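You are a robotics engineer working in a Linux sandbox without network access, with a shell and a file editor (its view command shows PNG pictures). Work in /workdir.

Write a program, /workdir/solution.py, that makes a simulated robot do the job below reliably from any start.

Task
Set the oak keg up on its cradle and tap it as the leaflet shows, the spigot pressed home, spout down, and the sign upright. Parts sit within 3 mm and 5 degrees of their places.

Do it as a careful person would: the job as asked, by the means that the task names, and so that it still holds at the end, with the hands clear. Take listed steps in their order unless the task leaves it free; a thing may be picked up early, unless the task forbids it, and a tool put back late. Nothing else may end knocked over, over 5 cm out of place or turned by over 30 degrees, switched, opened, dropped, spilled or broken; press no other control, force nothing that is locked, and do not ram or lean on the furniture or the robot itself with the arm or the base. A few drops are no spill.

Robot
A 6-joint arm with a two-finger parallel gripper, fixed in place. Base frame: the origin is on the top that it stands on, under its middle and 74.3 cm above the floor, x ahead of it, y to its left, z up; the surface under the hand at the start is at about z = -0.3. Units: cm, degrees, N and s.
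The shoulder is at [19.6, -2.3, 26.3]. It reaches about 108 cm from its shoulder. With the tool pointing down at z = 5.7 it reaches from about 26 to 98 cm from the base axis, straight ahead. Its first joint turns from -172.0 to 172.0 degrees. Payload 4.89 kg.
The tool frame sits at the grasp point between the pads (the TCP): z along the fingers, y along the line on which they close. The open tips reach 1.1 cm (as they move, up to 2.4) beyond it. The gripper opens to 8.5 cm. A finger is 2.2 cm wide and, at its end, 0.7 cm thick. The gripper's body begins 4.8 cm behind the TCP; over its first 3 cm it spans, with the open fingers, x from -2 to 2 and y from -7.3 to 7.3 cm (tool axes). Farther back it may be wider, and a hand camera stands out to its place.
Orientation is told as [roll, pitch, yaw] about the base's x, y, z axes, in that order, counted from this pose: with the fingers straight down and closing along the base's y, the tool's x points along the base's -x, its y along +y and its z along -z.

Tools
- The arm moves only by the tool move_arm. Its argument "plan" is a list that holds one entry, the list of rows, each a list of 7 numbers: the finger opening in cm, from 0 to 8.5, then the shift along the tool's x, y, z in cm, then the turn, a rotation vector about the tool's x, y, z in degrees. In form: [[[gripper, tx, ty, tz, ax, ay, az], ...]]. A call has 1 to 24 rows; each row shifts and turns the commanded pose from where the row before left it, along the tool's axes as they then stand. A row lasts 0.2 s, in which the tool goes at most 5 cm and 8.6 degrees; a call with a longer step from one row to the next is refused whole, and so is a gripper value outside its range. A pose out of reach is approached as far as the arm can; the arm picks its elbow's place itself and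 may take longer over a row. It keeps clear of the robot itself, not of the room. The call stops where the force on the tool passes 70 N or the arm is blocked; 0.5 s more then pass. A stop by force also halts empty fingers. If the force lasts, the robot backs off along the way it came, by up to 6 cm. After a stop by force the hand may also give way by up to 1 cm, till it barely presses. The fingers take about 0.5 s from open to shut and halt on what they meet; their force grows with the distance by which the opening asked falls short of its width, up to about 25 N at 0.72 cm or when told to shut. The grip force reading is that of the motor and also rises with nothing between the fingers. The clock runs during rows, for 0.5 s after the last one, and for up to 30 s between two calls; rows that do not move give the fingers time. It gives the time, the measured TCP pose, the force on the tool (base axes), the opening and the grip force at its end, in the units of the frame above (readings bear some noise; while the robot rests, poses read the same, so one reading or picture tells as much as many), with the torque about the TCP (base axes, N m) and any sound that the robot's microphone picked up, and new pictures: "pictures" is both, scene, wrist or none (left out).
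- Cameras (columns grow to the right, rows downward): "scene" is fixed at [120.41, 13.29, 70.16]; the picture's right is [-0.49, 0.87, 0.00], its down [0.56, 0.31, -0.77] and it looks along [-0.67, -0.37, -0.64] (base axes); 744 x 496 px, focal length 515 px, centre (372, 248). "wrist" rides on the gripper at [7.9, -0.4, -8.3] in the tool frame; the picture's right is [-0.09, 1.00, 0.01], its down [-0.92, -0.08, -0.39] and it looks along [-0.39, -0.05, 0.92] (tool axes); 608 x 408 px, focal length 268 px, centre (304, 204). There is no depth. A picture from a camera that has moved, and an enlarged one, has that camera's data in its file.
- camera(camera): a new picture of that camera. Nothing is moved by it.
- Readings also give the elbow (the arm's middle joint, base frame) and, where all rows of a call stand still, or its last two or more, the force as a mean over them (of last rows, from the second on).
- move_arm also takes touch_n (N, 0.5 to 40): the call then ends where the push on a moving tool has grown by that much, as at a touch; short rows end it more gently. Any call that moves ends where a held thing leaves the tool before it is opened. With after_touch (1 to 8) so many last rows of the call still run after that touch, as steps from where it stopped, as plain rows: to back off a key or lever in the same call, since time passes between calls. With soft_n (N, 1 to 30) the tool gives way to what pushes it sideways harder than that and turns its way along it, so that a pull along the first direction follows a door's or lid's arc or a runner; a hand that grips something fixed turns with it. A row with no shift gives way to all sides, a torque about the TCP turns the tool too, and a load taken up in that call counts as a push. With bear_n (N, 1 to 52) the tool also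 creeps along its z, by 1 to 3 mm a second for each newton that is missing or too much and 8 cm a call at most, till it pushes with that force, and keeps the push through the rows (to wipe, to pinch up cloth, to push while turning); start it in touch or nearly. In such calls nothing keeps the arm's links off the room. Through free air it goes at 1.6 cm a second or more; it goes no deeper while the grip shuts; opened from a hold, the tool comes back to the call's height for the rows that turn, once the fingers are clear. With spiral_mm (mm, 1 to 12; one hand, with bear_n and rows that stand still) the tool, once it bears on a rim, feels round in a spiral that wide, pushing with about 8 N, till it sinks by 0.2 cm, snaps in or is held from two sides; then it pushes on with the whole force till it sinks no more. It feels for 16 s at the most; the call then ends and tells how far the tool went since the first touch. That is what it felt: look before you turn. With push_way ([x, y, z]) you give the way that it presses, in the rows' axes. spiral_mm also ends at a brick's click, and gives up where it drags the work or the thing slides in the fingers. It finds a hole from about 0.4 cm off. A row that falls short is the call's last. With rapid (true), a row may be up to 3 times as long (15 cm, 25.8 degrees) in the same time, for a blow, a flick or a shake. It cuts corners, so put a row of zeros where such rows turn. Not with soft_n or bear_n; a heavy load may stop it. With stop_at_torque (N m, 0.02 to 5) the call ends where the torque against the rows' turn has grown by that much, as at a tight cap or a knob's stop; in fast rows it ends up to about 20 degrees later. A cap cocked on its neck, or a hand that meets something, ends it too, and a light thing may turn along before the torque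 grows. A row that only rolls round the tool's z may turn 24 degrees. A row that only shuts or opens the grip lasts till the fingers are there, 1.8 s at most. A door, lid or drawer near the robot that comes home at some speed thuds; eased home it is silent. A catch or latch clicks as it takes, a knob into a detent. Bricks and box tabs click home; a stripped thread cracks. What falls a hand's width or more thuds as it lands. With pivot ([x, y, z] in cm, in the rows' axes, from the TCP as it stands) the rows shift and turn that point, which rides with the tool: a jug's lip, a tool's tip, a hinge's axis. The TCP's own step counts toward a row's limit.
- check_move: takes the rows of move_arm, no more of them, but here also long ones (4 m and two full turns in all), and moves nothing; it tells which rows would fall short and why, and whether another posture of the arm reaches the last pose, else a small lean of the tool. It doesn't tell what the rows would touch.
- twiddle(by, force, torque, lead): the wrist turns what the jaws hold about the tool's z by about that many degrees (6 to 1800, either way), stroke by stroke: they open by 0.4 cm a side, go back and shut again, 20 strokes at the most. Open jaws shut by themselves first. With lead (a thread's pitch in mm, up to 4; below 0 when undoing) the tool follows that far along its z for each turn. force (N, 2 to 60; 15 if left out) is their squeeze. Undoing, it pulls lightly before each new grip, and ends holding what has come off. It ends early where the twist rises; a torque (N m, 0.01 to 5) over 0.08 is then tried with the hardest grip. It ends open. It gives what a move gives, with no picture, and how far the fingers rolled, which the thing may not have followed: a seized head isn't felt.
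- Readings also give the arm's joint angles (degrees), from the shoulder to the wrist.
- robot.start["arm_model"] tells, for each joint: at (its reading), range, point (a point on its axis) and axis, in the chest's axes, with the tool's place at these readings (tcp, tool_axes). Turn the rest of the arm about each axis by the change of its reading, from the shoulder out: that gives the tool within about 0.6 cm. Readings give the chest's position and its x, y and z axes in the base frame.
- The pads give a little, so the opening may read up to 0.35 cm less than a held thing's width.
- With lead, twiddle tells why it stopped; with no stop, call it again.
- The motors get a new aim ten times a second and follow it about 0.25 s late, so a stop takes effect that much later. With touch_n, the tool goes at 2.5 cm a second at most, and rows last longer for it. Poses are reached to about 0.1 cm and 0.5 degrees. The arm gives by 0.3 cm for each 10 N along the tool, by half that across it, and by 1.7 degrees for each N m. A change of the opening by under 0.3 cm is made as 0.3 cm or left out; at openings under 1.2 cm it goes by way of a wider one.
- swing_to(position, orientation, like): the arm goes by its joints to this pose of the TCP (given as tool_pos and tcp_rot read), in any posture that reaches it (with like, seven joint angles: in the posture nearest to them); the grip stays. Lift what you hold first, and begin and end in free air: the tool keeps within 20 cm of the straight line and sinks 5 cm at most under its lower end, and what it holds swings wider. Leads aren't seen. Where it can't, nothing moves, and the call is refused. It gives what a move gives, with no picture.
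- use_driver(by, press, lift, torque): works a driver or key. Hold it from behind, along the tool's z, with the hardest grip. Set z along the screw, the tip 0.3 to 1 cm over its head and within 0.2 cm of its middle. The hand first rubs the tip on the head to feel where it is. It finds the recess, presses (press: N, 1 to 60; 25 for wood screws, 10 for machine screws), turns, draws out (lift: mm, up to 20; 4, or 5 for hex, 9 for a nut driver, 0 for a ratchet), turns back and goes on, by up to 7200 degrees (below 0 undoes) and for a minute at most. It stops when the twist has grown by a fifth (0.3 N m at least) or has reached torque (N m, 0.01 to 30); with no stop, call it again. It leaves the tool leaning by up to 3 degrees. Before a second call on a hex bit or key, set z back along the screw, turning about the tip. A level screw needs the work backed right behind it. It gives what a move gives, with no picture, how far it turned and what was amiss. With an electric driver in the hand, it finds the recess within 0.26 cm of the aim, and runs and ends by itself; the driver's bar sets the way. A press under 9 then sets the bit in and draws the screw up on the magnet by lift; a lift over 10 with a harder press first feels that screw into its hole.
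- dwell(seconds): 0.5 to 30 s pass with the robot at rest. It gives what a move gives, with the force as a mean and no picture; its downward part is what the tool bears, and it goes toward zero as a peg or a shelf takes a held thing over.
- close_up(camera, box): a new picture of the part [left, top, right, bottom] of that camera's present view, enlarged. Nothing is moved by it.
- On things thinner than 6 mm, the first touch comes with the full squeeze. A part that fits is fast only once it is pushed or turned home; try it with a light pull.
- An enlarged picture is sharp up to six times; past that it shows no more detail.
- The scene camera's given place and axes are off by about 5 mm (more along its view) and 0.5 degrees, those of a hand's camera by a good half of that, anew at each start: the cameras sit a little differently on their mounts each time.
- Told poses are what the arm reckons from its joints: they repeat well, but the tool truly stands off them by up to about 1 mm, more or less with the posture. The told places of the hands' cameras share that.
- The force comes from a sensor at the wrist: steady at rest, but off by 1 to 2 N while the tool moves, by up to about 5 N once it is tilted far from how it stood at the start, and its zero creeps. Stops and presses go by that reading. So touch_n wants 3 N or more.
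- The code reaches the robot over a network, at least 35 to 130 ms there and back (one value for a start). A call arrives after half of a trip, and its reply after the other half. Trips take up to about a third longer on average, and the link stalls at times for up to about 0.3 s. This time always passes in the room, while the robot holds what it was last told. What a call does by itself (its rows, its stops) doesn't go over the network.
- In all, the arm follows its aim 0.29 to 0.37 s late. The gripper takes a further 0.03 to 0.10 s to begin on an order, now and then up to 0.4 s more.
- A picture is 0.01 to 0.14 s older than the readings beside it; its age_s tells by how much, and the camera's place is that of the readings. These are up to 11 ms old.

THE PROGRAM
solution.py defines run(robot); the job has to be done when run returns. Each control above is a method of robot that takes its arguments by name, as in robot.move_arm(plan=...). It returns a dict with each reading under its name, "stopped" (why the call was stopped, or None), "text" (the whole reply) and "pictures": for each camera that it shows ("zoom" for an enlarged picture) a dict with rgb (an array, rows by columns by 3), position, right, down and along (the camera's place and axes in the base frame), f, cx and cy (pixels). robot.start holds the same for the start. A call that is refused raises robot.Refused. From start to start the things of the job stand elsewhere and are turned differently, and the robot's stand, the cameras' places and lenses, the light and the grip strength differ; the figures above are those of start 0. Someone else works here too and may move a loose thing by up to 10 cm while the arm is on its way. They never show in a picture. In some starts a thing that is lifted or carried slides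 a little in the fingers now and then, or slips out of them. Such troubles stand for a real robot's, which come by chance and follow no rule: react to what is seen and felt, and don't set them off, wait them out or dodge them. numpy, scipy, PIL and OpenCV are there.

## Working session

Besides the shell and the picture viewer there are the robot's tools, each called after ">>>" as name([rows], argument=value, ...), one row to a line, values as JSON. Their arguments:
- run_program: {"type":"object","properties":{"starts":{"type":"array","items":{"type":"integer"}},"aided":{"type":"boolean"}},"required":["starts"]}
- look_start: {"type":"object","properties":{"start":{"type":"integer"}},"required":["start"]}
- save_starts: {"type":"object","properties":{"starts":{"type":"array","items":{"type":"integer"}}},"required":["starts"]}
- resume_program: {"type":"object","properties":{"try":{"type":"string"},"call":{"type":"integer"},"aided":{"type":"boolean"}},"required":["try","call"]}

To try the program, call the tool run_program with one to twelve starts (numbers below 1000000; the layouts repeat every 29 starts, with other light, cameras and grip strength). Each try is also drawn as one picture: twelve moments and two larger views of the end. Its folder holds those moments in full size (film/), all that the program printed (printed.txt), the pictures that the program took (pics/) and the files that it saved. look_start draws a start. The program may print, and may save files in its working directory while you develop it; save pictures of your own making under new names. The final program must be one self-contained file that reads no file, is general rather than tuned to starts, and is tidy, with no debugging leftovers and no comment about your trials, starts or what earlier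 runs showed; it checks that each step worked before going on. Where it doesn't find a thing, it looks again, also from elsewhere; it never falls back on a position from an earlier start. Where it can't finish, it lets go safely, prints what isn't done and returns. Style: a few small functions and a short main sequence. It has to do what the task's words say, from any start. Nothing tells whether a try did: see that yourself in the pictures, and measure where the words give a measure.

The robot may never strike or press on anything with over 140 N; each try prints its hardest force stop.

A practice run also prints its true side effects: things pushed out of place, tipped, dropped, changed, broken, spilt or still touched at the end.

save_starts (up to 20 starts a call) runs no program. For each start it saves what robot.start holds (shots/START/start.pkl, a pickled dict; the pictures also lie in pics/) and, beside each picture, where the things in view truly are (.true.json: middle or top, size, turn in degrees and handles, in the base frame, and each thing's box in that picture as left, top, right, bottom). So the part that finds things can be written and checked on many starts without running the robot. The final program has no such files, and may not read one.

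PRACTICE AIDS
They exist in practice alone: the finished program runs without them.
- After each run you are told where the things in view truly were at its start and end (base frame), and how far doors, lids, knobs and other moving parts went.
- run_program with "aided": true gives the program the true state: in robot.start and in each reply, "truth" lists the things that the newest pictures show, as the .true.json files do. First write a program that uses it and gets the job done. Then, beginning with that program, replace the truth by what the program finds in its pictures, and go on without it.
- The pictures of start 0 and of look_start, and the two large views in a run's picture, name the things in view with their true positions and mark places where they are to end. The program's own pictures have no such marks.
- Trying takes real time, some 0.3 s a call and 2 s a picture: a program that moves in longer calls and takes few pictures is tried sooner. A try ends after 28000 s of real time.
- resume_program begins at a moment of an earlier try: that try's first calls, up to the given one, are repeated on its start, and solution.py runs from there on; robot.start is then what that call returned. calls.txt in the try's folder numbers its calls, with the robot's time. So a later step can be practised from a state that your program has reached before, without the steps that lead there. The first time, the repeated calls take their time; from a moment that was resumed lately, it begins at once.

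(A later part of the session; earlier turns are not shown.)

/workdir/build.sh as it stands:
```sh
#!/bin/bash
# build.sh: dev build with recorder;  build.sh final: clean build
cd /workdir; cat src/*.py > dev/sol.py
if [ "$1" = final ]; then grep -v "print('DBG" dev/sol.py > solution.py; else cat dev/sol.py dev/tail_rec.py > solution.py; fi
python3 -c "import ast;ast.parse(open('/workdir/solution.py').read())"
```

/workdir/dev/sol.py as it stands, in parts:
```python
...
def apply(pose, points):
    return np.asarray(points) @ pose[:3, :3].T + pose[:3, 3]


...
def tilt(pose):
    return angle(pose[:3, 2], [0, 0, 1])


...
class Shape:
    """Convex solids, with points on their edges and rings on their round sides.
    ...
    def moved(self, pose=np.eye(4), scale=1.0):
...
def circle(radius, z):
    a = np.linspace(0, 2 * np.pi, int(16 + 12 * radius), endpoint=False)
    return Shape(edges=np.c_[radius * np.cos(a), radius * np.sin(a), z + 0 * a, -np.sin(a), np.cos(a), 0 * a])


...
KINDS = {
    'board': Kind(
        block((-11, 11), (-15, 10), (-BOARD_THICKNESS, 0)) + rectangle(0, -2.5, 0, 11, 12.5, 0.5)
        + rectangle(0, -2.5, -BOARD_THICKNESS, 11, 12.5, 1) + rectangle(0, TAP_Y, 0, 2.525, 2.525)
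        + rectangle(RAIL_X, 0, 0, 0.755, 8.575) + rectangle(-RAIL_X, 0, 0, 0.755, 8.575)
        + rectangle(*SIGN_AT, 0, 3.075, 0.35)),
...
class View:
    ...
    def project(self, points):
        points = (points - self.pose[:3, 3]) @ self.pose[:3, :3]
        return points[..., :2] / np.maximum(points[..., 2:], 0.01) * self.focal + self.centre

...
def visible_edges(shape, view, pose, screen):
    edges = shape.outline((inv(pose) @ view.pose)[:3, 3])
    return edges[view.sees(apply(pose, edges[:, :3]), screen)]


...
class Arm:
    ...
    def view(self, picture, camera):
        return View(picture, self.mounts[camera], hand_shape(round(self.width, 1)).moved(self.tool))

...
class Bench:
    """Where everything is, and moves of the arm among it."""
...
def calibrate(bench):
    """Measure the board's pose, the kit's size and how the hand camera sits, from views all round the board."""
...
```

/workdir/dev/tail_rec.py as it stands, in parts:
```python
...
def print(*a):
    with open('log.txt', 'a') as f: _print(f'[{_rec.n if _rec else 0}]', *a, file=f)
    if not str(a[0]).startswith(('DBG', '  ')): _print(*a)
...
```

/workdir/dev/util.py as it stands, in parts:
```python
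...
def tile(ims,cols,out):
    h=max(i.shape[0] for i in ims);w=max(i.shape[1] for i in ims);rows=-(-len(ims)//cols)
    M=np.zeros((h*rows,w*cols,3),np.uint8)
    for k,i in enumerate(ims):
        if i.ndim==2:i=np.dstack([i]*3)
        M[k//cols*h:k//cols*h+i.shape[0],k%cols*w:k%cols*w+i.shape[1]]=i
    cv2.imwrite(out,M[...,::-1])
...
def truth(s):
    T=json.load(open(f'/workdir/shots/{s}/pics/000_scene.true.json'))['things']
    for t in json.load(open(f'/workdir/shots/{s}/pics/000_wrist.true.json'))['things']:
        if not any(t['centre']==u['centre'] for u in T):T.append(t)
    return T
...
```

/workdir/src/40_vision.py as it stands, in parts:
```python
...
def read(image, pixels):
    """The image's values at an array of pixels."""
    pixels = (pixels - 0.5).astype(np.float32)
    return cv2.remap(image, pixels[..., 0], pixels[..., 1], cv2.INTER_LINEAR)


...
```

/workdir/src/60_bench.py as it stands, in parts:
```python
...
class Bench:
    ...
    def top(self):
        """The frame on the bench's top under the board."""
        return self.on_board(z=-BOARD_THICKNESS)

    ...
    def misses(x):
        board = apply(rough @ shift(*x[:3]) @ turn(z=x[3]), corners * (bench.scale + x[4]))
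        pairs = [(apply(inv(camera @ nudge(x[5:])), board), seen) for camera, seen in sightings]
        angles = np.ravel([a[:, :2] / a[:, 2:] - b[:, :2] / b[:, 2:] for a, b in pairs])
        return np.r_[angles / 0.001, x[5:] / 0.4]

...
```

```bash
cd /workdir && cat src/00*.py src/50_arm.py src/60_bench.py src/90_main.py dev/tail_rec.py dev/util.py; cat runs/008_start0/log.txt; cat runs/008_start5/log.txt
```

```text
# ---------------------------------------------------------------- the robot

class Arm:
    """The robot's controls, in poses of the base frame."""

    def __init__(self, robot):
        self.robot, self.reading = robot, robot.start
        self.aim, self.opening = self.tool, 8.5
        self.mounts = {'wrist': np.eye(4), 'scene': np.eye(4)}      # how each camera sits off its told pose
        self.lens = inv(self.tool) @ camera_pose(robot.start['pictures']['wrist'])

    @property
    def tool(self):
        roll, pitch, yaw = self.reading['tcp_rot']
        return shift(*self.reading['tool_pos']) @ turn(z=yaw) @ turn(y=pitch) @ turn(x=roll) @ DOWN

    @property
    def width(self):
        return float(np.clip(self.reading['width'], 0, 8.5))

    @property
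    def force(self):
        return np.array(self.reading.get('mean force', self.reading['wrist_force']))

    def follow(self, poses, **options):
        """Go through the poses; tell why the robot stopped, if it did."""
        for first in range(0, len(poses), 24):
            way = [self.aim] + poses[first:first + 24]
            rows = [[float(self.opening), *offset(a, b).tolist()] for a, b in zip(way, way[1:])]
            self.reading = self.robot.move_arm(plan=[rows], **options)
            self.aim = way[-1]
            if self.reading['stopped']:
                passed = [pose for a, b in zip(way, way[1:]) for pose in [a] + straight(a, b, 0.04, 0.3)]
                self.aim = min(passed, key=lambda pose: norm((pose - self.tool) * [5, 5, 5, 1]))
            miss = offset(self.aim, self.tool)
            if norm(self.force) < 4 and (norm(miss[:3]) > 0.2 or norm(miss[3:]) > 1):
                self.aim = self.tool
            if self.reading['stopped']:
                break
        return self.reading['stopped']

    def slide_to(self, pose, step=3.0, **options):
        return self.follow(straight(self.aim, pose, step), **options)

    def set_opening(self, opening):
        self.opening = float(np.clip(opening, 0, 8.5))
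        self.follow([self.aim])

    def allows(self, poses):
        """Whether the robot would go through the poses without meeting itself."""
        way = [self.aim] + poses[::-1][::len(poses) // 24 + 1][::-1]
        rows = [[float(self.opening), *offset(a, b).tolist()] for a, b in zip(way, way[1:])]
        return 'would fall short' not in self.robot.check_move(plan=[rows])

    def view(self, picture, camera):
        return View(picture, self.mounts[camera], hand_shape(round(self.width, 1)).moved(self.tool))

    def look(self, *subjects, camera='wrist'):
        """A whole view, and an enlarged one of each subject (an array of points)."""
        whole = self.view(self.robot.camera(camera=camera)['pictures'][camera], camera)
        views = [whole]
        for points in subjects:
            pixels = np.clip(whole.project(points), 0, whole.size)
            half = whole.size * np.clip(0.6 * ((np.ptp(pixels, axis=0) + 10) / whole.size).max(), 1 / 12, 1 / 2)
            middle = np.clip((pixels.min(0) + pixels.max(0)) / 2, half, whole.size - half)
            if half[0] < 0.4 * whole.size[0]:
                box = np.r_[middle - half, middle + half].round().astype(int).tolist()
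                views.append(self.view(self.robot.close_up(camera=camera, box=box)['pictures']['zoom'], camera))
        return views


# ---------------------------------------------------------------- knowing the bench

UP = np.array([0.0, 0.0, 1.0])
FLAT = [0.3, 0.3, 0.05, 0.3, 0.3, 3]        # spreads for a thing on a known level surface,
FREE = [0.3, 0.3, 0.3, 3, 3, 3]             # and for one that may lie any way
BENCH_HALF, WALL_Y = (64, 42), 39           # the bench round the board, and where the wall's sills begin
FLYING_HEIGHT = 27                          # nothing on the bench stands taller


def slanted(azimuth, slant):
    return (turn(z=azimuth) @ turn(y=slant))[:3, 2]


class Bench:
    """Where everything is, and moves of the arm among it."""

    def __init__(self, robot):
        self.arm = Arm(robot)
        self.things, self.held, self.hold = [], None, None
        self.scale, self.board, self.surveyed = 0.965, None, False

    @property
    def top(self):
        """The frame on the bench's top under the board."""
        return self.on_board(z=-BOARD_THICKNESS)

    def on_board(self, x=0.0, y=0.0, z=0.0):
        return self.board.pose @ scaled(shift(x, y, z), self.scale)

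    def named(self, name):
        return [thing for thing in self.things if thing.name == name]

    def bodies(self, *but):
        return sum((thing.body for thing in self.things
                    if thing.pose is not None and thing not in but and thing is not self.held), MOUNTING)

    def obstacles(self, *but):
        if not self.surveyed:
            return MOUNTING + block((-200, 200), (-200, 200), (-10, FLYING_HEIGHT))
        room = block((-200, 200), (-200, 200), (-10, 0)) + block((-200, 200), (WALL_Y, 200), (0, 150))
        return self.bodies(*but) + room.moved(self.top)

    def room(self):
        """A function that tells the clearance of the robot and of what it holds at a tool pose."""
        obstacles = self.obstacles()
        load = apply(self.hold, self.held.shape.skin) if self.held else None
        opening = self.arm.width if self.held else max(self.arm.width, self.arm.opening)
        return lambda tool: clearance(tool, opening, obstacles, load)

    def travel(self, tool):
        """Go to a tool pose by a clear way; tell whether there is one."""
        legs = route(self.arm.aim, tool, self.room())
        if legs is None or not self.arm.allows(legs[0]):
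            return False
        stopped = self.arm.follow(legs[0])
        if stopped:
            raise Trouble(f'the arm {stopped}')
        return True

    def face(self, point, side=UP, distance=25.0, roll=None, subject=None):
        """Bring the hand camera to where it sees the point from about that side; tell whether it got there."""
        now, options = joints_for(self.arm.aim), []
        leans = [(0, 0)] + [(azimuth, lean) for lean in (18, 36, 54) for azimuth in range(0, 360, 30)]
        for (azimuth, lean), yaw, aside in itertools.product(leans, range(0, 360, 30), (4, 20)):
            tool = turn(*np.cross(UP, slanted(azimuth, 90)) * lean) @ turn(z=yaw) @ DOWN
            sight = (tool @ turn(y=-aside))[:3, 2]
            for far in (1, 1.3) if angle(-sight, side) < 45 else ():
                pose = shift(*(point - far * distance * sight - apply(tool, self.arm.lens[:3, 3]))) @ tool
                joints = joints_for(pose)
                if joints is not None:
                    cost = angle(-sight, side) + 0.15 * lean + 50 * (far - 1)
                    cost += 0.08 * np.abs(joints - now).sum() if now is not None else 0
                    options.append((cost + (0 if roll is None else 0.4 * abs(joints[5] - roll)), pose))
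        room, screen = self.room(), self.bodies(subject)
        for _, pose in sorted(options, key=lambda option: option[0]):
            hidden = subject is not None and screen.hides((pose @ self.arm.lens)[:3, 3], point[None])[0]
            if not hidden and room(pose) > 2 and self.travel(pose):
                return True
        return False


def sight_board(bench, views, near=None):
    """The board's pose in the views, wherever it is or near a pose, and its agreement."""
    shape = KINDS['board'].shape.moved(scale=bench.scale)
    if near is None:
        found = Relief(views, shift(45), 60, 100, 0.5).candidates(shape, shift(z=1), range(0, 360, 3), 4)
    else:
        relief = Relief(views, near, 20, 22, 0.25)
        found = [one for z in np.arange(-4, 4.1, 0.5) for one in relief.candidates(shape, shift(z=z), (-2, -1, 0, 1, 2), 1)]
    spread, reach = ([1, 1, 0.5, 0.1, 0.1, 2], 0.8) if near is None else ([1, 1, 1, 1, 1, 1], 0.4)
    fits = [fit_pose(shape, views, pose, spread, reach) for _, pose in sorted(found, key=lambda one: -one[0])[:4]]
    return max(fits, key=lambda fit: fit[1], default=(None, 0))


def levelled(pose, z=None):
    return shift(*pose[:2, 3], pose[2, 3] if z is None else z) @ turn(z=heading(pose[:3, 0]))


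def find_board(bench):
    """The board's rough pose, proposed by the scene camera or else by the hand camera, and confirmed from above."""
    def outlooks():
        yield bench.arm.look(camera='scene')
        for azimuth in 0, -45, 45, -90, 90:
            if bench.face(SHOULDER * [1, 1, 0] + 55 * slanted(azimuth, 90), distance=55):
                yield bench.arm.look()
                yield bench.arm.look(camera='scene')

    for views in outlooks():
        pose, agreed = sight_board(bench, views)
        if agreed > 0.3 and bench.face(levelled(pose, 1)[:3, 3], distance=43):
            pose, agreed = sight_board(bench, bench.arm.look(), levelled(pose, 1))
            if agreed > 0.55:
                return levelled(pose, 1)
    raise Trouble('the board was not found')


def calibrate(bench):
    """Measure the board's pose, the kit's size and how the hand camera sits, from views all round the board."""
    rough, arm = find_board(bench), bench.arm
    corners = grid((-11, 11), (-15, 10), [0]).reshape(-1, 3)
    middle, front = apply(rough, corners.mean(0)), heading(SHOULDER - rough[:3, 3])
    sightings = []
    for azimuth, slant, roll in (0, 0, 0), (0, 0, 120), (100, 35, 90), (0, 40, 0), (-100, 35, -90), (180, 20, -120):
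        if bench.face(middle, slanted(front + azimuth, slant), 42 / np.cos(np.radians(slant)), roll):
            views = arm.look(apply(rough, corners))
            pose, agreed = sight_board(bench, views[-1:], rough)
            if agreed > 0.55:
                sightings.append((views[0].pose, apply(inv(views[0].pose) @ pose, corners * bench.scale)))
    if len(sightings) < 4:
        raise Trouble('the board could not be measured')

    def misses(x):
        board = apply(rough @ shift(*x[:3]) @ turn(z=x[3]), corners * (bench.scale + x[4]))
        pairs = [(apply(inv(camera @ nudge(x[5:])), board), seen) for camera, seen in sightings]
        angles = np.ravel([a[:, :2] / a[:, 2:] - b[:, :2] / b[:, 2:] for a, b in pairs])
        return np.r_[angles / 0.001, x[5:] / 0.4]

    x = least_squares(misses, np.zeros(11), loss='soft_l1').x
    bench.scale += x[4]
    bench.board = Thing('board', bench.scale, rough @ shift(*x[:3]) @ turn(z=x[3]))
    bench.things.append(bench.board)
    arm.mounts['wrist'] = nudge(x[5:])
    print('DBG calib', len(sightings), x.round(3), bench.scale, bench.top[:3, 3], np.abs(misses(x)).max())


def fly_over(bench, side=UP):
    """Views of the whole bench."""
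    spots = [(x, y) for y, xs in ((-16, (-44, -22, 0, 22, 44)), (14, (44, 22, 0, -22, -44))) for x in xs]
    views = []
    for x, y in spots:
        spot = bench.top @ shift(x, y)
        if bench.face(spot[:3, 3], side, 43 / side[2]):
            views += bench.arm.look(apply(spot, circle(14, 0).edges[:, :3]))
    return views


def run(robot):
    bench = Bench(robot)
    calibrate(bench)
    views = fly_over(bench)
    import pickle
    pickle.dump((bench.scale, bench.board.pose, [(v.rgb, v.focal, v.centre, v.pose, v.robot_shape.solids) for v in views]), open('survey.pkl', 'wb'))


# ---- dev recorder
import pickle as _pk, time as _tm, traceback as _tb, os as _os
_run = run
class _Rec:
    def __init__(s, robot):
        s._r = robot; s.start = robot.start; s.Refused = robot.Refused; s.n = 0
        s.f = open('rec.pkl', 'wb'); _pk.dump(robot.start, s.f); s.busy = 0
    def __getattr__(s, name):
        def call(**kw):
            t = _tm.time(); r = getattr(s._r, name)(**kw); s.n += 1; s.busy += _tm.time() - t
            q = dict(r); q['pictures'] = {k: dict(p, rgb=cv2.imencode('.png', p['rgb'])[1]) for k, p in r.get('pictures', {}).items()}
            _pk.dump((name, kw, q), s.f)
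            if r.get('stopped') and 'as much as was asked' not in r['stopped']: print(f'  STOP {r["stopped"]}')
            for k in r:
                if 'sound' in k or 'heard' in k: print(f'  SOUND {k}: {r[k]}')
            return r
        return call
_print = print
_rec = None
def print(*a):
    with open('log.txt', 'a') as f: _print(f'[{_rec.n if _rec else 0}]', *a, file=f)
    if not str(a[0]).startswith(('DBG', '  ')): _print(*a)
def run(robot):
    global _rec
    np.set_printoptions(precision=3, suppress=True, linewidth=200); cv2.setNumThreads(1)
    _rec = _Rec(robot); t = _tm.time()
    try: _run(_rec)
    except Exception: print(_tb.format_exc())
    print('real %.0f s, robot %.0f s, cpu %.0f' % (_tm.time() - t, _rec.busy, _tm.process_time())); _rec.f.close()
import numpy as np, cv2, pickle, json
from scipy.spatial.transform import Rotation as Rot
np.set_printoptions(precision=3,suppress=True,linewidth=200)
def pose(R=np.eye(3),p=(0,0,0)):
    T=np.eye(4);T[:3,:3]=R;T[:3,3]=p;return T
def rv(v): return Rot.from_rotvec(v,degrees=True).as_matrix()
def campose(p): return pose(np.array([p['right'],p['down'],p['along']]).T,p['position'])
def proj(p,P,C=None):
    C=campose(p) if C is None else C
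    q=(np.asarray(P,float)-C[:3,3])@C[:3,:3]
    return q[...,:2]/q[...,2:]*p['f']+[p['cx'],p['cy']]
def ortho(p,F,xr,yr,res,C=None,grid=10):
    xs=np.arange(xr[0],xr[1],res);ys=np.arange(yr[1],yr[0],-res)
    X,Y=np.meshgrid(xs,ys);P=F[:3,3]+X[...,None]*F[:3,0]+Y[...,None]*F[:3,1]
    u=(proj(p,P,C)-.5).astype(np.float32)
    im=cv2.remap(p['rgb'],u[...,0],u[...,1],cv2.INTER_LINEAR)
    if grid:
        o=im.copy()
        for x in np.arange(np.ceil(xr[0]/grid)*grid,xr[1],grid):
            c=int(round((x-xr[0])/res));cv2.line(o,(c,0),(c,9999),(255,255,0),1);cv2.putText(im,'%g'%x,(c+1,10),0,.35,(255,255,255));cv2.putText(o,'%g'%x,(c+1,10),0,.35,(255,255,255))
        for y in np.arange(np.ceil(yr[0]/grid)*grid,yr[1],grid):
            c=int(round((yr[1]-y)/res));cv2.line(o,(0,c),(9999,c),(255,255,0),1);cv2.putText(im,'%g'%y,(1,c-1),0,.35,(255,255,255));cv2.putText(o,'%g'%y,(1,c-1),0,.35,(255,255,255))
        im=cv2.addWeighted(im,.75,o,.25,0)
    return im
def tile(ims,cols,out):
    h=max(i.shape[0] for i in ims);w=max(i.shape[1] for i in ims);rows=-(-len(ims)//cols)
    M=np.zeros((h*rows,w*cols,3),np.uint8)
    for k,i in enumerate(ims):
        if i.ndim==2:i=np.dstack([i]*3)
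        M[k//cols*h:k//cols*h+i.shape[0],k%cols*w:k%cols*w+i.shape[1]]=i
    cv2.imwrite(out,M[...,::-1])
def start(s): return pickle.load(open(f'/workdir/shots/{s}/start.pkl','rb'))
def truth(s):
    T=json.load(open(f'/workdir/shots/{s}/pics/000_scene.true.json'))['things']
    for t in json.load(open(f'/workdir/shots/{s}/pics/000_wrist.true.json'))['things']:
        if not any(t['centre']==u['centre'] for u in T):T.append(t)
    return T
def tri(obs):
    A=np.zeros((3,3));b=np.zeros(3)
    for p,u in obs:
        C=campose(p);d=C[:3,:3]@[(u[0]-p['cx'])/p['f'],(u[1]-p['cy'])/p['f'],1];d/=np.linalg.norm(d)
        M=np.eye(3)-np.outer(d,d);A+=M;b+=M@C[:3,3]
    return np.linalg.solve(A,b)
[28] DBG calib 6 [ 0.486 -0.177  0.152 -0.02  -0.038  0.346  0.136  0.014  0.063  0.056  0.054] 0.9268490050219755 [ 54.351 -28.162  -0.331] 25.435652030495913
[68] real 44 s, robot 39 s, cpu 6
[28] DBG calib 6 [ 0.011 -0.04  -0.251 -0.232 -0.003  0.144 -0.021  0.181 -0.028 -0.182  0.162] 0.961794998843651 [ 80.223 -27.54   -0.79 ] 1.8393882504763592
[68] real 43 s, robot 37 s, cpu 6cat: 'src/00*.py': No such file or directory
```

```bash
cd /workdir && python3 -c "
import sys; sys.path.insert(0,'dev')
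from util import *
for s in (0,5,15):
    print(s)
    for t in truth(s): print('  ',{k:v for k,v in t.items() if k not in('box',)})
" | cut -c1-220; ls runs; ls runs/008_start0; cat runs/008_start0/calls.txt | head -40 | cut -c1-150
```

```text
0
   {'name': 'cradle rail', 'centre': [23.4, -49.8, 1.6], 'size': [15.8, 1.3, 3.7], 'yaw': 59.0, 'tilt': 0, 'foot_top_z': [-0.3, 3.4]}
   {'name': 'cradle saddle', 'centre': [18.6, -18.8, 2.3], 'size': [12.2, 1.3, 5.1], 'yaw': -62.0, 'tilt': 0, 'foot_top_z': [-0.3, 4.8]}
   {'name': 'cradle rail', 'centre': [34.0, -26.3, 1.6], 'size': [15.8, 1.3, 3.7], 'yaw': -143.0, 'tilt': 0, 'foot_top_z': [-0.3, 3.4]}
   {'name': 'cradle saddle', 'centre': [7.3, -24.0, 2.3], 'size': [12.2, 1.3, 5.1], 'yaw': -20.0, 'tilt': 0, 'foot_top_z': [-0.3, 4.8]}
   {'name': 'small oak keg', 'centre': [79.3, -26.1, 7.2], 'size': [11.0, 13.5, 15.3], 'yaw': -178.0, 'tilt': 92, 'foot_top_z': [0.3, 14.2]}
   {'name': 'spigot handle', 'centre': [57.8, -40.7, 1.6], 'size': [3.2, 1.5, 3.8], 'yaw': -175.0, 'tilt': 0, 'foot_top_z': [-0.3, 3.5]}
   {'name': 'wooden bung', 'centre': [47.2, -20.4, 2.4], 'size': [2.8, 2.8, 2.4], 'yaw': 95.0, 'tilt': 0, 'foot_top_z': [1.2, 3.6]}
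   {'name': 'vent peg', 'centre': [78.7, -8.1, 1.3], 'size': [1.3, 1.3, 3.2], 'yaw': -97.0, 'tilt': 0, 'foot_top_z': [-0.3, 2.9]}
   {'name': 'copper drip dish', 'centre': [92.8, -23.4, 0.8], 'size': [4.4, 4.4, 2.2], 'yaw': 66.0, 'tilt': 0, 'foot_top_z': [-0.3, 2.0]}
   {'name': 'chalk sign', 'centre': [16.3, -39.0, 2.7], 'size': [5.6, 0.6, 5.1], 'yaw': -178.0, 'tilt': 0, 'foot_top_z': [0.1, 5.2]}
   {'name': 'wooden spigot', 'centre': [38.1, -42.1, 2.6], 'size': [2.2, 3.7, 6.6], 'yaw': -178.0, 'tilt': 87, 'foot_top_z': [0.6, 4.7]}
5
   {'name': 'cradle rail', 'centre': [63.0, -9.6, 1.1], 'size': [16.4, 1.3, 3.9], 'yaw': -125.0, 'tilt': 0, 'foot_top_z': [-0.8, 3.1]}
   {'name': 'cradle saddle', 'centre': [54.9, -58.7, 1.9], 'size': [12.7, 1.3, 5.3], 'yaw': 86.0, 'tilt': 0, 'foot_top_z': [-0.8, 4.5]}
   {'name': 'cradle rail', 'centre': [52.8, -27.7, 1.1], 'size': [16.4, 1.3, 3.9], 'yaw': 134.0, 'tilt': 0, 'foot_top_z': [-0.8, 3.1]}
   {'name': 'cradle saddle', 'centre': [30.0, -26.8, 1.9], 'size': [12.7, 1.3, 5.3], 'yaw': -4.0, 'tilt': 0, 'foot_top_z': [-0.8, 4.5]}
   {'name': 'small oak keg', 'centre': [105.2, -25.5, 7.0], 'size': [11.4, 14.0, 15.9], 'yaw': -178.0, 'tilt': 92, 'foot_top_z': [-0.2, 14.2]}
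   {'name': 'spigot handle', 'centre': [44.8, -41.6, 1.2], 'size': [3.3, 1.5, 3.9], 'yaw': 90.0, 'tilt': 0, 'foot_top_z': [-0.8, 3.2]}
   {'name': 'wooden bung', 'centre': [88.1, -4.3, 0.5], 'size': [2.9, 2.9, 2.5], 'yaw': -31.0, 'tilt': 0, 'foot_top_z': [-0.8, 1.7]}
   {'name': 'vent peg', 'centre': [67.7, -36.9, 0.9], 'size': [1.3, 1.3, 3.3], 'yaw': 44.0, 'tilt': 0, 'foot_top_z': [-0.8, 2.5]}
   {'name': 'copper drip dish', 'centre': [100.1, -37.7, 0.4], 'size': [4.6, 4.6, 2.3], 'yaw': 26.0, 'tilt': 0, 'foot_top_z': [-0.8, 1.5]}
   {'name': 'chalk sign', 'centre': [42.1, -37.9, 2.3], 'size': [5.8, 0.6, 5.3], 'yaw': -178.0, 'tilt': 0, 'foot_top_z': [-0.4, 4.9]}
   {'name': 'wooden spigot', 'centre': [64.0, -41.3, 2.2], 'size': [2.3, 3.9, 6.8], 'yaw': -178.0, 'tilt': 87, 'foot_top_z': [0.1, 4.4]}
15
   {'name': 'cradle rail', 'centre': [62.1, -24.7, 1.8], 'size': [17.0, 1.4, 4.0], 'yaw': 94.0, 'tilt': 0, 'foot_top_z': [-0.2, 3.8]}
   {'name': 'cradle saddle', 'centre': [15.6, -35.6, 2.6], 'size': [13.2, 1.4, 5.5], 'yaw': -95.0, 'tilt': 0, 'foot_top_z': [-0.2, 5.3]}
   {'name': 'cradle rail', 'centre': [28.1, -20.3, 1.8], 'size': [17.0, 1.4, 4.0], 'yaw': -104.0, 'tilt': 0, 'foot_top_z': [-0.2, 3.8]}
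   {'name': 'cradle saddle', 'centre': [1.3, -31.3, 2.6], 'size': [13.2, 1.4, 5.5], 'yaw': -102.0, 'tilt': 0, 'foot_top_z': [-0.2, 5.3]}
   {'name': 'small oak keg', 'centre': [72.6, -37.0, 7.9], 'size': [11.8, 14.5, 16.5], 'yaw': 176.0, 'tilt': 92, 'foot_top_z': [0.4, 15.3]}
   {'name': 'spigot handle', 'centre': [14.6, -47.9, 1.9], 'size': [3.4, 1.6, 4.1], 'yaw': 44.0, 'tilt': 0, 'foot_top_z': [-0.2, 3.9]}
   {'name': 'wooden bung', 'centre': [69.8, -21.3, 1.1], 'size': [3.0, 3.0, 2.6], 'yaw': 10.0, 'tilt': 0, 'foot_top_z': [-0.2, 2.4]}
   {'name': 'vent peg', 'centre': [42.1, -46.4, 1.5], 'size': [1.4, 1.4, 3.4], 'yaw': -87.0, 'tilt': 0, 'foot_top_z': [-0.2, 3.2]}
   {'name': 'copper drip dish', 'centre': [90.7, -47.8, 1.0], 'size': [4.8, 4.8, 2.4], 'yaw': 86.0, 'tilt': 0, 'foot_top_z': [-0.2, 2.2]}
   {'name': 'chalk sign', 'centre': [8.5, -42.5, 3.0], 'size': [6.0, 0.6, 5.5], 'yaw': 176.0, 'tilt': 0, 'foot_top_z': [0.2, 5.7]}
   {'name': 'wooden spigot', 'centre': [30.1, -48.4, 3.0], 'size': [2.4, 4.0, 7.1], 'yaw': 176.0, 'tilt': 87, 'foot_top_z': [0.8, 5.2]}
   {'name': 'keg leaflet', 'centre': [64.3, -62.6, 13.0], 'size': [41.8, 19.2, 26.4], 'yaw': 173.0, 'tilt': 0, 'foot_top_z': [-0.2, 26.3]}
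002_start0
003_start1
004_start7
005_start12
006_start12
007_start12
008_start0
008_start5
calls.txt
film
film.png
log.txt
pics
printed.txt
rec.pkl
solution.py
survey.pkl
1 0.1 s camera
2 0.8 s check_move
3 4.5 s move_arm
4 4.5 s camera
5 5.0 s check_move
6 8.7 s move_arm
7 8.8 s camera
8 8.8 s close_up
9 9.3 s check_move
10 13.8 s move_arm
11 13.9 s camera
12 13.9 s close_up
13 14.4 s check_move
14 16.9 s move_arm
15 16.9 s camera
16 17.0 s close_up
17 17.4 s check_move
18 22.1 s move_arm
19 22.1 s camera
20 22.2 s close_up
21 22.7 s check_move
22 28.2 s move_arm
23 28.3 s camera
24 28.3 s close_up
25 28.8 s check_move
26 31.3 s move_arm
27 31.4 s camera
28 31.4 s close_up
29 31.9 s check_move
30 35.0 s move_arm
31 35.1 s camera
32 35.1 s close_up
33 35.3 s check_move
34 37.8 s move_arm
35 37.9 s camera
36 37.9 s close_up
37 38.1 s check_move
38 40.5 s move_arm
39 40.5 s camera
40 40.5 s close_up
```

```bash
cd /workdir && cat > dev/replay.py <<'E'
import pickle, cv2, sys, numpy as np
sys.path.insert(0,'/workdir/dev')
def load(run):
    f=open(f'/workdir/runs/{run}/rec.pkl','rb'); st=pickle.load(f); calls=[]
    while True:
        try: calls.append(pickle.load(f))
        except Exception: break
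    return st,calls
def decode(q):
    r=dict(q); r['pictures']={k:dict(p,rgb=cv2.imdecode(p['rgb'],1)) for k,p in q['pictures'].items()}; return r
class End(Exception): pass
class Fake:
    class Refused(Exception): pass
    def __init__(s,run): s.start,s.calls=load(run); s.n=0
    def __getattr__(s,name):
        def call(**kw):
            if s.n>=len(s.calls): raise End()
            nm,k,q=s.calls[s.n]; s.n+=1
            if nm!=name: raise End(f'call {s.n}: {name} instead of {nm}')
            return decode(q)
        return call
E
cat > dev/draw.py <<'E'
import numpy as np, cv2
import sol
def draw(view,items,zoom=1,screen=None):
    im=cv2.resize(view.rgb,None,fx=zoom,fy=zoom,interpolation=cv2.INTER_CUBIC)
    cols=[(255,0,0),(0,255,255),(255,255,0),(255,0,255),(0,0,255)]
    for k,(shape,pose) in enumerate(items):
        e=sol.visible_edges(shape,view,pose,screen or sol.Shape())
        if len(e):
            for u in view.project(sol.apply(pose,e[:,:3]))*zoom:
                cv2.circle(im,(int((u[0]-.5)*8),int((u[1]-.5)*8)),6,cols[k%5],-1,cv2.LINE_AA,3)
    return im
E
cat > dev/t1.py <<'E'
from replay import *; from util import *; import sol; from draw import draw
sol.np.set_printoptions(precision=3,suppress=True)
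ims=[]
o=sol.sight_board
def sb(b,views,near=None):
    p,a=o(b,views,near); print(a,p[:3,3],sol.tilt(p)); ims.append(draw(views[-1],[(sol.KINDS['board'].shape.moved(scale=b.scale),p)])); return p,a
sol.sight_board=sb
b=sol.Bench(Fake('008_start0')); sol.calibrate(b)
tile(ims[2:],3,'/workdir/tmp/a.png')
E
cd dev && python3 t1.py
```

```text
0.9406655824274351 [ 51.069 -29.439  -1.036] 0.03651715341802515
0.9822468814947573 [ 54.844 -28.317  -0.528] 0.28553345392346086
0.9804878048780488 [ 54.142 -28.584  -0.582] 0.3184666766064602
0.9841772151898734 [ 54.141 -27.903  -0.584] 0.1928461063261349
0.9380232752277582 [ 54.893 -26.791  -0.385] 0.1736549179643774
0.9116779616772419 [ 54.998 -29.052  -0.917] 0.22224812817378273
0.9453616385769041 [ 54.126 -29.364  -0.712] 0.09920910990998573
0.9847107116722165 [ 54.249 -28.045  -0.675] 0.15304132948129737
DBG calib 6 [ 0.486 -0.177  0.152 -0.02  -0.038  0.346  0.136  0.014  0.063  0.056  0.054] 0.9268490050219755 [ 54.351 -28.162  -0.331] 25.435652030495913
```

```bash
cd /workdir && sed -i "s/np.abs(misses(x)).max())/misses(x).round(1))/" src/60_bench.py && ./build.sh && cd dev && python3 t1.py | tail -5
```

```text
0.9116779616772419 [ 54.998 -29.052  -0.917] 0.22224812817378273
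0.9453616385769041 [ 54.126 -29.364  -0.712] 0.09920910990998573
0.9847107116722165 [ 54.249 -28.045  -0.675] 0.15304132948129737
DBG calib 6 [ 0.486 -0.177  0.152 -0.02  -0.038  0.346  0.136  0.014  0.063  0.056  0.054] 0.9268490050219755 [ 54.351 -28.162  -0.331] [-18.1   0.7   0.2 -11.4  -7.3  25.4  14.6   2.8  12.   21.1 -14.8   7.4  15.9  -4.   -3.7 -11.4   7.5   5.   -8.5  13.1   7.4  -8.1  -7.9  -9.7 -10.6   7.4  -3.2  -5.9   3.8  14.9   9.3  -4.5   7.8
 -13.7  10.8   7.1  -9.8  -9.9  -5.6   7.1   7.  -13.2  13.    8.3  -8.9  -8.7  -8.4  10.8   0.9   0.3   0.    0.2   0.1   0.1]
```

View /workdir/tmp/a.png

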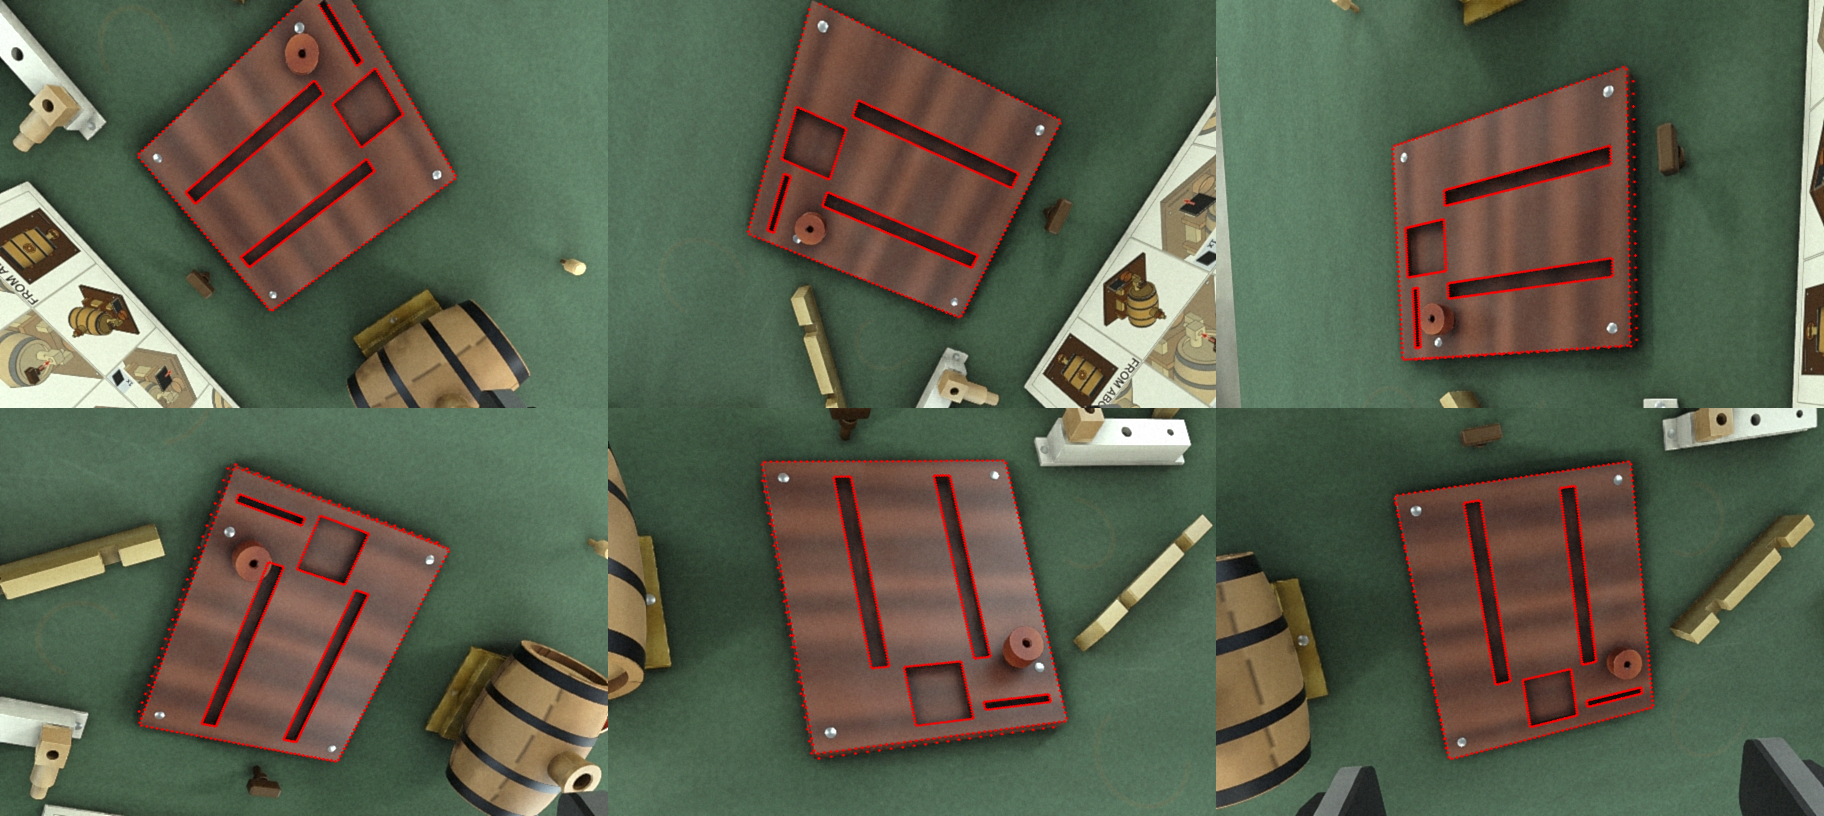

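```bash
cd /workdir && python3 - <<'E'
s=open('src/60_bench.py').read()
s=s.replace("""    x = least_squares(misses, np.zeros(11), loss='soft_l1').x
""","""    x = least_squares(misses, np.zeros(11), loss='soft_l1').x
    print('DBG calib', len(sightings), x.round(3), np.abs(misses(x)).max())
""").replace("""    print('DBG calib', len(sightings), x.round(3), bench.scale, bench.top[:3, 3], misses(x).round(1))
""","""    print('DBG scale', bench.scale, bench.top[:3, 3])
""")
open('src/60_bench.py','w').write(s)
E
./build.sh; df -h /workdir | tail -1; du -sh runs/008_start0
```

```text
/dev/vda        252G  1.8G   80G   3% /
48M	runs/008_start0
```

>>> run_program(starts=[1,2,3,4,6,7,8,9,10], aided=true)

```text
start 1: the program ran to its end; ended at 60 s after 68 calls; force stops 0; side effects: none; picture: runs/009_start1/film.png
truly, at the start (base frame, cm): cradle rail middle [32.8, -59.1, 1.1], turned -2.0 degrees; cradle saddle middle [27.9, -82.6, 1.9], turned -115.0 degrees; cradle rail middle [34.7, -67.5, 1.1], turned 4.0 degrees; cradle saddle middle [34.4, -92.0, 1.9], turned 79.0 degrees; small oak keg middle [34.0, -18.2, 7.1], turned -87.0 degrees; spigot handle middle [49.7, -37.9, 1.2], turned -83.0 degrees; wooden bung middle [49.8, 2.4, 0.4], turned -115.0 degrees; vent peg middle [22.0, -61.5, 0.8], turned 169.0 degrees; copper drip dish middle [40.4, -6.2, 0.3], turned 33.0 degrees; chalk sign middle [47.1, -81.2, 2.3], turned -87.0 degrees; wooden spigot middle [50.3, -59.1, 2.3], turned -87.0 degrees; keg leaflet middle [65.9, -33.1, 11.5], turned -79.0 degrees
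truly, at the end (base frame, cm): cradle rail middle [32.8, -59.1, 1.1], turned -2.0 degrees; cradle saddle middle [27.9, -82.6, 1.9], turned -115.0 degrees; cradle rail middle [34.7, -67.5, 1.1], turned 4.0 degrees; cradle saddle middle [34.4, -92.0, 1.9], turned 79.0 degrees; small oak keg middle [34.0, -18.2, 7.1], turned -87.0 degrees; spigot handle middle [49.7, -37.9, 1.2], turned -83.0 degrees; wooden bung middle [49.8, 2.4, 0.4], turned -115.0 degrees; vent peg middle [22.0, -61.5, 0.8], turned 169.0 degrees; copper drip dish middle [40.4, -6.2, 0.3], turned 33.0 degrees; chalk sign middle [47.1, -81.2, 2.3], turned -87.0 degrees; wooden spigot middle [50.3, -59.1, 2.3], turned -87.0 degrees
real 49 s, robot 42 s, cpu 6

start 2: the program ran to its end; ended at 61 s after 69 calls; force stops 0; side effects: none; picture: runs/009_start2/film.png
truly, at the start (base frame, cm): cradle rail middle [55.0, -42.7, 1.0], turned -128.0 degrees; cradle saddle middle [72.7, -32.3, 1.7], turned 9.0 degrees; cradle rail middle [93.8, -21.7, 1.0], turned 74.0 degrees; cradle saddle middle [90.9, -44.2, 1.7], turned 155.0 degrees; small oak keg middle [41.0, 2.9, 6.8], turned -46.0 degrees; spigot handle middle [83.0, -31.1, 1.0], turned -2.0 degrees; wooden bung middle [42.1, -12.2, 0.3], turned -32.0 degrees; vent peg middle [57.6, -31.7, 0.7], turned 10.0 degrees; copper drip dish middle [37.0, 20.7, 0.2], turned 115.0 degrees; chalk sign middle [92.4, -35.7, 2.1], turned -46.0 degrees; wooden spigot middle [80.2, -17.1, 2.1], turned -46.0 degrees; keg leaflet middle [78.6, 8.2, 11.4], turned -47.0 degrees
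truly, at the end (base frame, cm): cradle rail middle [55.0, -42.7, 1.0], turned -128.0 degrees; cradle saddle middle [72.7, -32.3, 1.7], turned 9.0 degrees; cradle rail middle [93.8, -21.7, 1.0], turned 74.0 degrees; cradle saddle middle [90.9, -44.2, 1.7], turned 155.0 degrees; small oak keg middle [41.0, 2.9, 6.8], turned -46.0 degrees; spigot handle middle [83.0, -31.1, 1.0], turned -2.0 degrees; wooden bung middle [42.1, -12.2, 0.3], turned -32.0 degrees; vent peg middle [57.6, -31.7, 0.7], turned 10.0 degrees; copper drip dish middle [37.0, 20.7, 0.2], turned 115.0 degrees; chalk sign middle [92.4, -35.7, 2.1], turned -46.0 degrees; wooden spigot middle [80.2, -17.1, 2.1], turned -46.0 degrees
real 51 s, robot 44 s, cpu 6

start 3: the program ran to its end; ended at 61 s after 69 calls; force stops 0; side effects: none; picture: runs/009_start3/film.png
truly, at the start (base frame, cm): cradle rail middle [7.5, 54.0, 1.6], turned -96.0 degrees; cradle saddle middle [13.2, 20.4, 2.3], turned 71.0 degrees; cradle rail middle [50.9, 12.6, 1.6], turned 124.0 degrees; cradle saddle middle [23.5, -3.0, 2.3], turned 136.0 degrees; small oak keg middle [21.7, 71.4, 7.3], turned -83.0 degrees; spigot handle middle [26.3, 11.6, 1.6], turned 61.0 degrees; wooden bung middle [37.3, 96.2, 0.9], turned -30.0 degrees; vent peg middle [31.5, 34.3, 1.3], turned 126.0 degrees; copper drip dish middle [5.0, 66.3, 0.8], turned 128.0 degrees; chalk sign middle [39.0, 9.5, 2.7], turned -83.0 degrees; wooden spigot middle [40.6, 31.4, 2.7], turned -83.0 degrees; keg leaflet middle [55.8, 43.6, 12.6], turned -74.0 degrees
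truly, at the end (base frame, cm): cradle rail middle [7.5, 54.0, 1.6], turned -96.0 degrees; cradle saddle middle [13.2, 20.4, 2.3], turned 71.0 degrees; cradle rail middle [50.9, 12.6, 1.6], turned 124.0 degrees; cradle saddle middle [23.5, -3.0, 2.3], turned 136.0 degrees; small oak keg middle [21.7, 71.4, 7.3], turned -83.0 degrees; spigot handle middle [26.3, 11.6, 1.6], turned 61.0 degrees; wooden bung middle [37.3, 96.2, 0.9], turned -30.0 degrees; vent peg middle [31.5, 34.3, 1.3], turned 126.0 degrees; copper drip dish middle [5.0, 66.3, 0.8], turned 128.0 degrees; chalk sign middle [39.0, 9.5, 2.7], turned -83.0 degrees; wooden spigot middle [40.6, 31.4, 2.7], turned -83.0 degrees
real 50 s, robot 43 s, cpu 6

start 4: the program ran to its end; ended at 61 s after 68 calls; force stops 0; side effects: none; picture: runs/009_start4/film.png
truly, at the start (base frame, cm): cradle rail middle [40.2, 2.6, 1.3], turned 84.0 degrees; cradle saddle middle [27.4, -29.1, 2.0], turned -179.0 degrees; cradle rail middle [32.7, -45.9, 1.3], turned -3.0 degrees; cradle saddle middle [31.6, -13.5, 2.0], turned -175.0 degrees; small oak keg middle [78.0, -16.6, 7.0], turned -173.0 degrees; spigot handle middle [48.5, -17.0, 2.1], turned 70.0 degrees; wooden bung middle [103.6, -20.1, 0.7], turned 76.0 degrees; vent peg middle [39.8, -21.7, 1.0], turned -76.0 degrees; copper drip dish middle [90.7, -27.7, 0.6], turned -51.0 degrees; chalk sign middle [16.2, -34.5, 2.4], turned -173.0 degrees; wooden spigot middle [38.2, -35.9, 2.4], turned -173.0 degrees; keg leaflet middle [65.2, -47.2, 11.7], turned -169.0 degrees
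truly, at the end (base frame, cm): cradle rail middle [40.2, 2.6, 1.3], turned 84.0 degrees; cradle saddle middle [27.4, -29.1, 2.0], turned -179.0 degrees; cradle rail middle [32.7, -45.9, 1.3], turned -3.0 degrees; cradle saddle middle [31.6, -13.5, 2.0], turned -175.0 degrees; small oak keg middle [78.0, -16.6, 7.0], turned -173.0 degrees; spigot handle middle [48.5, -17.0, 2.1], turned 70.0 degrees; wooden bung middle [103.6, -20.1, 0.7], turned 76.0 degrees; vent peg middle [39.8, -21.7, 1.0], turned -76.0 degrees; copper drip dish middle [90.7, -27.7, 0.6], turned -51.0 degrees; chalk sign middle [16.2, -34.5, 2.4], turned -173.0 degrees; wooden spigot middle [38.2, -35.9, 2.4], turned -173.0 degrees; keg leaflet middle [65.2, -47.2, 11.7], turned -169.0 degrees
real 49 s, robot 43 s, cpu 6

start 6: the program ran to its end; ended at 61 s after 69 calls; force stops 0; side effects: none; picture: runs/009_start6/film.png
truly, at the start (base frame, cm): cradle rail middle [28.8, -29.6, 1.5], turned 176.0 degrees; cradle saddle middle [31.0, -35.0, 2.2], turned 5.0 degrees; cradle rail middle [25.7, -42.9, 1.5], turned 21.0 degrees; cradle saddle middle [31.2, -60.7, 2.2], turned -72.0 degrees; small oak keg middle [33.3, 9.9, 7.2], turned -89.0 degrees; spigot handle middle [44.3, -53.5, 2.0], turned -83.0 degrees; wooden bung middle [41.9, 30.7, 0.8], turned -157.0 degrees; vent peg middle [49.8, -44.6, 1.2], turned 150.0 degrees; copper drip dish middle [25.0, 29.1, 0.7], turned -110.0 degrees; chalk sign middle [37.7, -21.1, 3.7], turned -175.0 degrees; wooden spigot middle [48.2, -31.7, 2.6], turned -89.0 degrees; keg leaflet middle [63.6, -11.8, 12.0], turned -95.0 degrees
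truly, at the end (base frame, cm): cradle rail middle [28.8, -29.6, 1.5], turned 176.0 degrees; cradle saddle middle [31.0, -35.0, 2.2], turned 5.0 degrees; cradle rail middle [25.7, -42.9, 1.5], turned 21.0 degrees; cradle saddle middle [31.2, -60.7, 2.2], turned -72.0 degrees; small oak keg middle [33.3, 9.9, 7.2], turned -89.0 degrees; spigot handle middle [44.3, -53.5, 2.0], turned -83.0 degrees; wooden bung middle [41.9, 30.7, 0.8], turned -157.0 degrees; vent peg middle [49.8, -44.6, 1.2], turned 150.0 degrees; copper drip dish middle [25.0, 29.1, 0.7], turned -110.0 degrees; chalk sign middle [37.7, -21.1, 3.7], turned -175.0 degrees; wooden spigot middle [48.2, -31.7, 2.6], turned -89.0 degrees
real 49 s, robot 43 s, cpu 6

start 7: the program ran to its end; ended at 59 s after 68 calls; force stops 0; side effects: none; picture: runs/009_start7/film.png
truly, at the start (base frame, cm): cradle rail middle [29.4, -33.0, 1.2], turned -10.0 degrees; cradle saddle middle [52.7, -13.6, 1.8], turned -161.0 degrees; cradle rail middle [32.2, -13.6, 1.2], turned -169.0 degrees; cradle saddle middle [20.1, -59.2, 1.8], turned 159.0 degrees; small oak keg middle [74.1, -36.0, 6.8], turned 175.0 degrees; spigot handle middle [26.1, -53.6, 1.2], turned 57.0 degrees; wooden bung middle [60.1, -47.6, 0.5], turned 97.0 degrees; vent peg middle [6.5, -35.7, 0.9], turned 52.0 degrees; copper drip dish middle [75.5, -17.3, 0.4], turned -75.0 degrees; chalk sign middle [10.0, -40.3, 2.2], turned 175.0 degrees; wooden spigot middle [31.1, -46.4, 2.2], turned 175.0 degrees
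truly, at the end (base frame, cm): cradle rail middle [29.4, -33.0, 1.2], turned -10.0 degrees; cradle saddle middle [52.7, -13.6, 1.8], turned -161.0 degrees; cradle rail middle [32.2, -13.6, 1.2], turned -169.0 degrees; small oak keg middle [74.1, -36.0, 6.8], turned 175.0 degrees; spigot handle middle [26.1, -53.6, 1.2], turned 57.0 degrees; wooden bung middle [60.1, -47.6, 0.5], turned 97.0 degrees; vent peg middle [6.5, -35.7, 0.9], turned 52.0 degrees; copper drip dish middle [75.5, -17.3, 0.4], turned -75.0 degrees; chalk sign middle [10.0, -40.3, 2.2], turned 175.0 degrees; wooden spigot middle [31.1, -46.4, 2.2], turned 175.0 degrees
real 48 s, robot 43 s, cpu 6

start 8: the program ran to its end; ended at 71 s after 69 calls; force stops 0; side effects: none; picture: runs/009_start8/film.png
truly, at the start (base frame, cm): cradle rail middle [65.5, -40.8, 1.8], turned -115.0 degrees; cradle saddle middle [39.8, -29.4, 2.5], turned -71.0 degrees; cradle rail middle [19.5, -32.5, 1.8], turned 18.0 degrees; cradle saddle middle [29.4, -48.5, 2.5], turned 135.0 degrees; small oak keg middle [31.4, 16.8, 7.7], turned -84.0 degrees; spigot handle middle [53.9, -33.2, 1.8], turned -35.0 degrees; vent peg middle [46.8, -51.8, 1.5], turned -96.0 degrees; copper drip dish middle [45.1, 7.0, 1.0], turned 93.0 degrees; chalk sign middle [48.1, -45.3, 2.9], turned -84.0 degrees; wooden spigot middle [50.1, -23.1, 2.9], turned -84.0 degrees; keg leaflet middle [63.3, -4.5, 12.7], turned -78.0 degrees
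truly, at the end (base frame, cm): cradle rail middle [65.5, -40.8, 1.8], turned -115.0 degrees; cradle saddle middle [39.8, -29.4, 2.5], turned -71.0 degrees; cradle rail middle [19.5, -32.5, 1.8], turned 18.0 degrees; cradle saddle middle [29.4, -48.5, 2.5], turned 135.0 degrees; small oak keg middle [31.4, 16.8, 7.7], turned -84.0 degrees; spigot handle middle [53.9, -33.2, 1.8], turned -35.0 degrees; vent peg middle [46.8, -51.8, 1.5], turned -96.0 degrees; copper drip dish middle [45.1, 7.0, 1.0], turned 93.0 degrees; chalk sign middle [48.1, -45.3, 2.9], turned -84.0 degrees; wooden spigot middle [50.1, -23.1, 2.9], turned -84.0 degrees
real 54 s, robot 47 s, cpu 6

start 9: the program ran to its end; ended at 62 s after 69 calls; force stops 0; side effects: none; picture: runs/009_start9/film.png
truly, at the start (base frame, cm): cradle rail middle [76.8, -25.1, 1.2], turned -114.0 degrees; cradle saddle middle [49.2, -25.7, 1.9], turned -6.0 degrees; cradle rail middle [85.2, -43.9, 1.2], turned -36.0 degrees; cradle saddle middle [100.1, -19.1, 1.9], turned 147.0 degrees; small oak keg middle [38.9, 7.6, 6.8], turned -43.0 degrees; spigot handle middle [58.9, 6.8, 1.2], turned -30.0 degrees; wooden bung middle [29.3, 24.4, 0.5], turned -24.0 degrees; vent peg middle [65.0, -37.5, 0.9], turned -42.0 degrees; copper drip dish middle [40.9, -6.1, 0.4], turned -47.0 degrees; chalk sign middle [92.4, -28.2, 2.3], turned -43.0 degrees; wooden spigot middle [79.3, -10.4, 2.3], turned -43.0 degrees; keg leaflet middle [76.9, 12.8, 12.1], turned -43.0 degrees
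truly, at the end (base frame, cm): cradle rail middle [76.8, -25.1, 1.2], turned -114.0 degrees; cradle saddle middle [49.2, -25.7, 1.9], turned -6.0 degrees; cradle rail middle [85.2, -43.9, 1.2], turned -36.0 degrees; cradle saddle middle [100.1, -19.1, 1.9], turned 147.0 degrees; small oak keg middle [38.9, 7.6, 6.8], turned -43.0 degrees; spigot handle middle [58.9, 6.8, 1.2], turned -30.0 degrees; wooden bung middle [29.3, 24.4, 0.5], turned -24.0 degrees; vent peg middle [65.0, -37.5, 0.9], turned -42.0 degrees; copper drip dish middle [40.9, -6.1, 0.4], turned -47.0 degrees; chalk sign middle [92.4, -28.2, 2.3], turned -43.0 degrees; wooden spigot middle [79.3, -10.4, 2.3], turned -43.0 degrees
real 49 s, robot 43 s, cpu 6

start 10: the program ran to its end; ended at 62 s after 69 calls; force stops 0; side effects: none; picture: runs/009_start10/film.png
truly, at the start (base frame, cm): cradle rail middle [98.5, -7.7, 1.6], turned 5.0 degrees; cradle saddle middle [61.8, -39.4, 2.3], turned 91.0 degrees; cradle rail middle [78.0, -35.7, 1.6], turned -34.0 degrees; cradle saddle middle [106.0, -25.1, 2.3], turned 66.0 degrees; small oak keg middle [40.2, 7.9, 7.3], turned -41.0 degrees; spigot handle middle [87.1, -10.2, 1.6], turned 39.0 degrees; wooden bung middle [30.0, 17.9, 0.9], turned -124.0 degrees; vent peg middle [68.4, 2.3, 1.3], turned -78.0 degrees; copper drip dish middle [38.0, -13.0, 0.8], turned -98.0 degrees; chalk sign middle [95.0, -25.7, 2.7], turned -41.0 degrees; wooden spigot middle [81.2, -8.4, 2.7], turned -41.0 degrees; keg leaflet middle [74.1, 19.2, 12.5], turned -46.0 degrees
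truly, at the end (base frame, cm): cradle rail middle [98.5, -7.7, 1.6], turned 5.0 degrees; cradle saddle middle [61.8, -39.4, 2.3], turned 91.0 degrees; cradle rail middle [78.0, -35.7, 1.6], turned -34.0 degrees; cradle saddle middle [106.0, -25.1, 2.3], turned 66.0 degrees; small oak keg middle [40.2, 7.9, 7.3], turned -41.0 degrees; spigot handle middle [87.1, -10.2, 1.6], turned 39.0 degrees; wooden bung middle [30.0, 17.9, 0.9], turned -124.0 degrees; vent peg middle [68.4, 2.3, 1.3], turned -78.0 degrees; copper drip dish middle [38.0, -13.0, 0.8], turned -98.0 degrees; chalk sign middle [95.0, -25.7, 2.7], turned -41.0 degrees; wooden spigot middle [81.2, -8.4, 2.7], turned -41.0 degrees
real 49 s, robot 43 s, cpu 6
```

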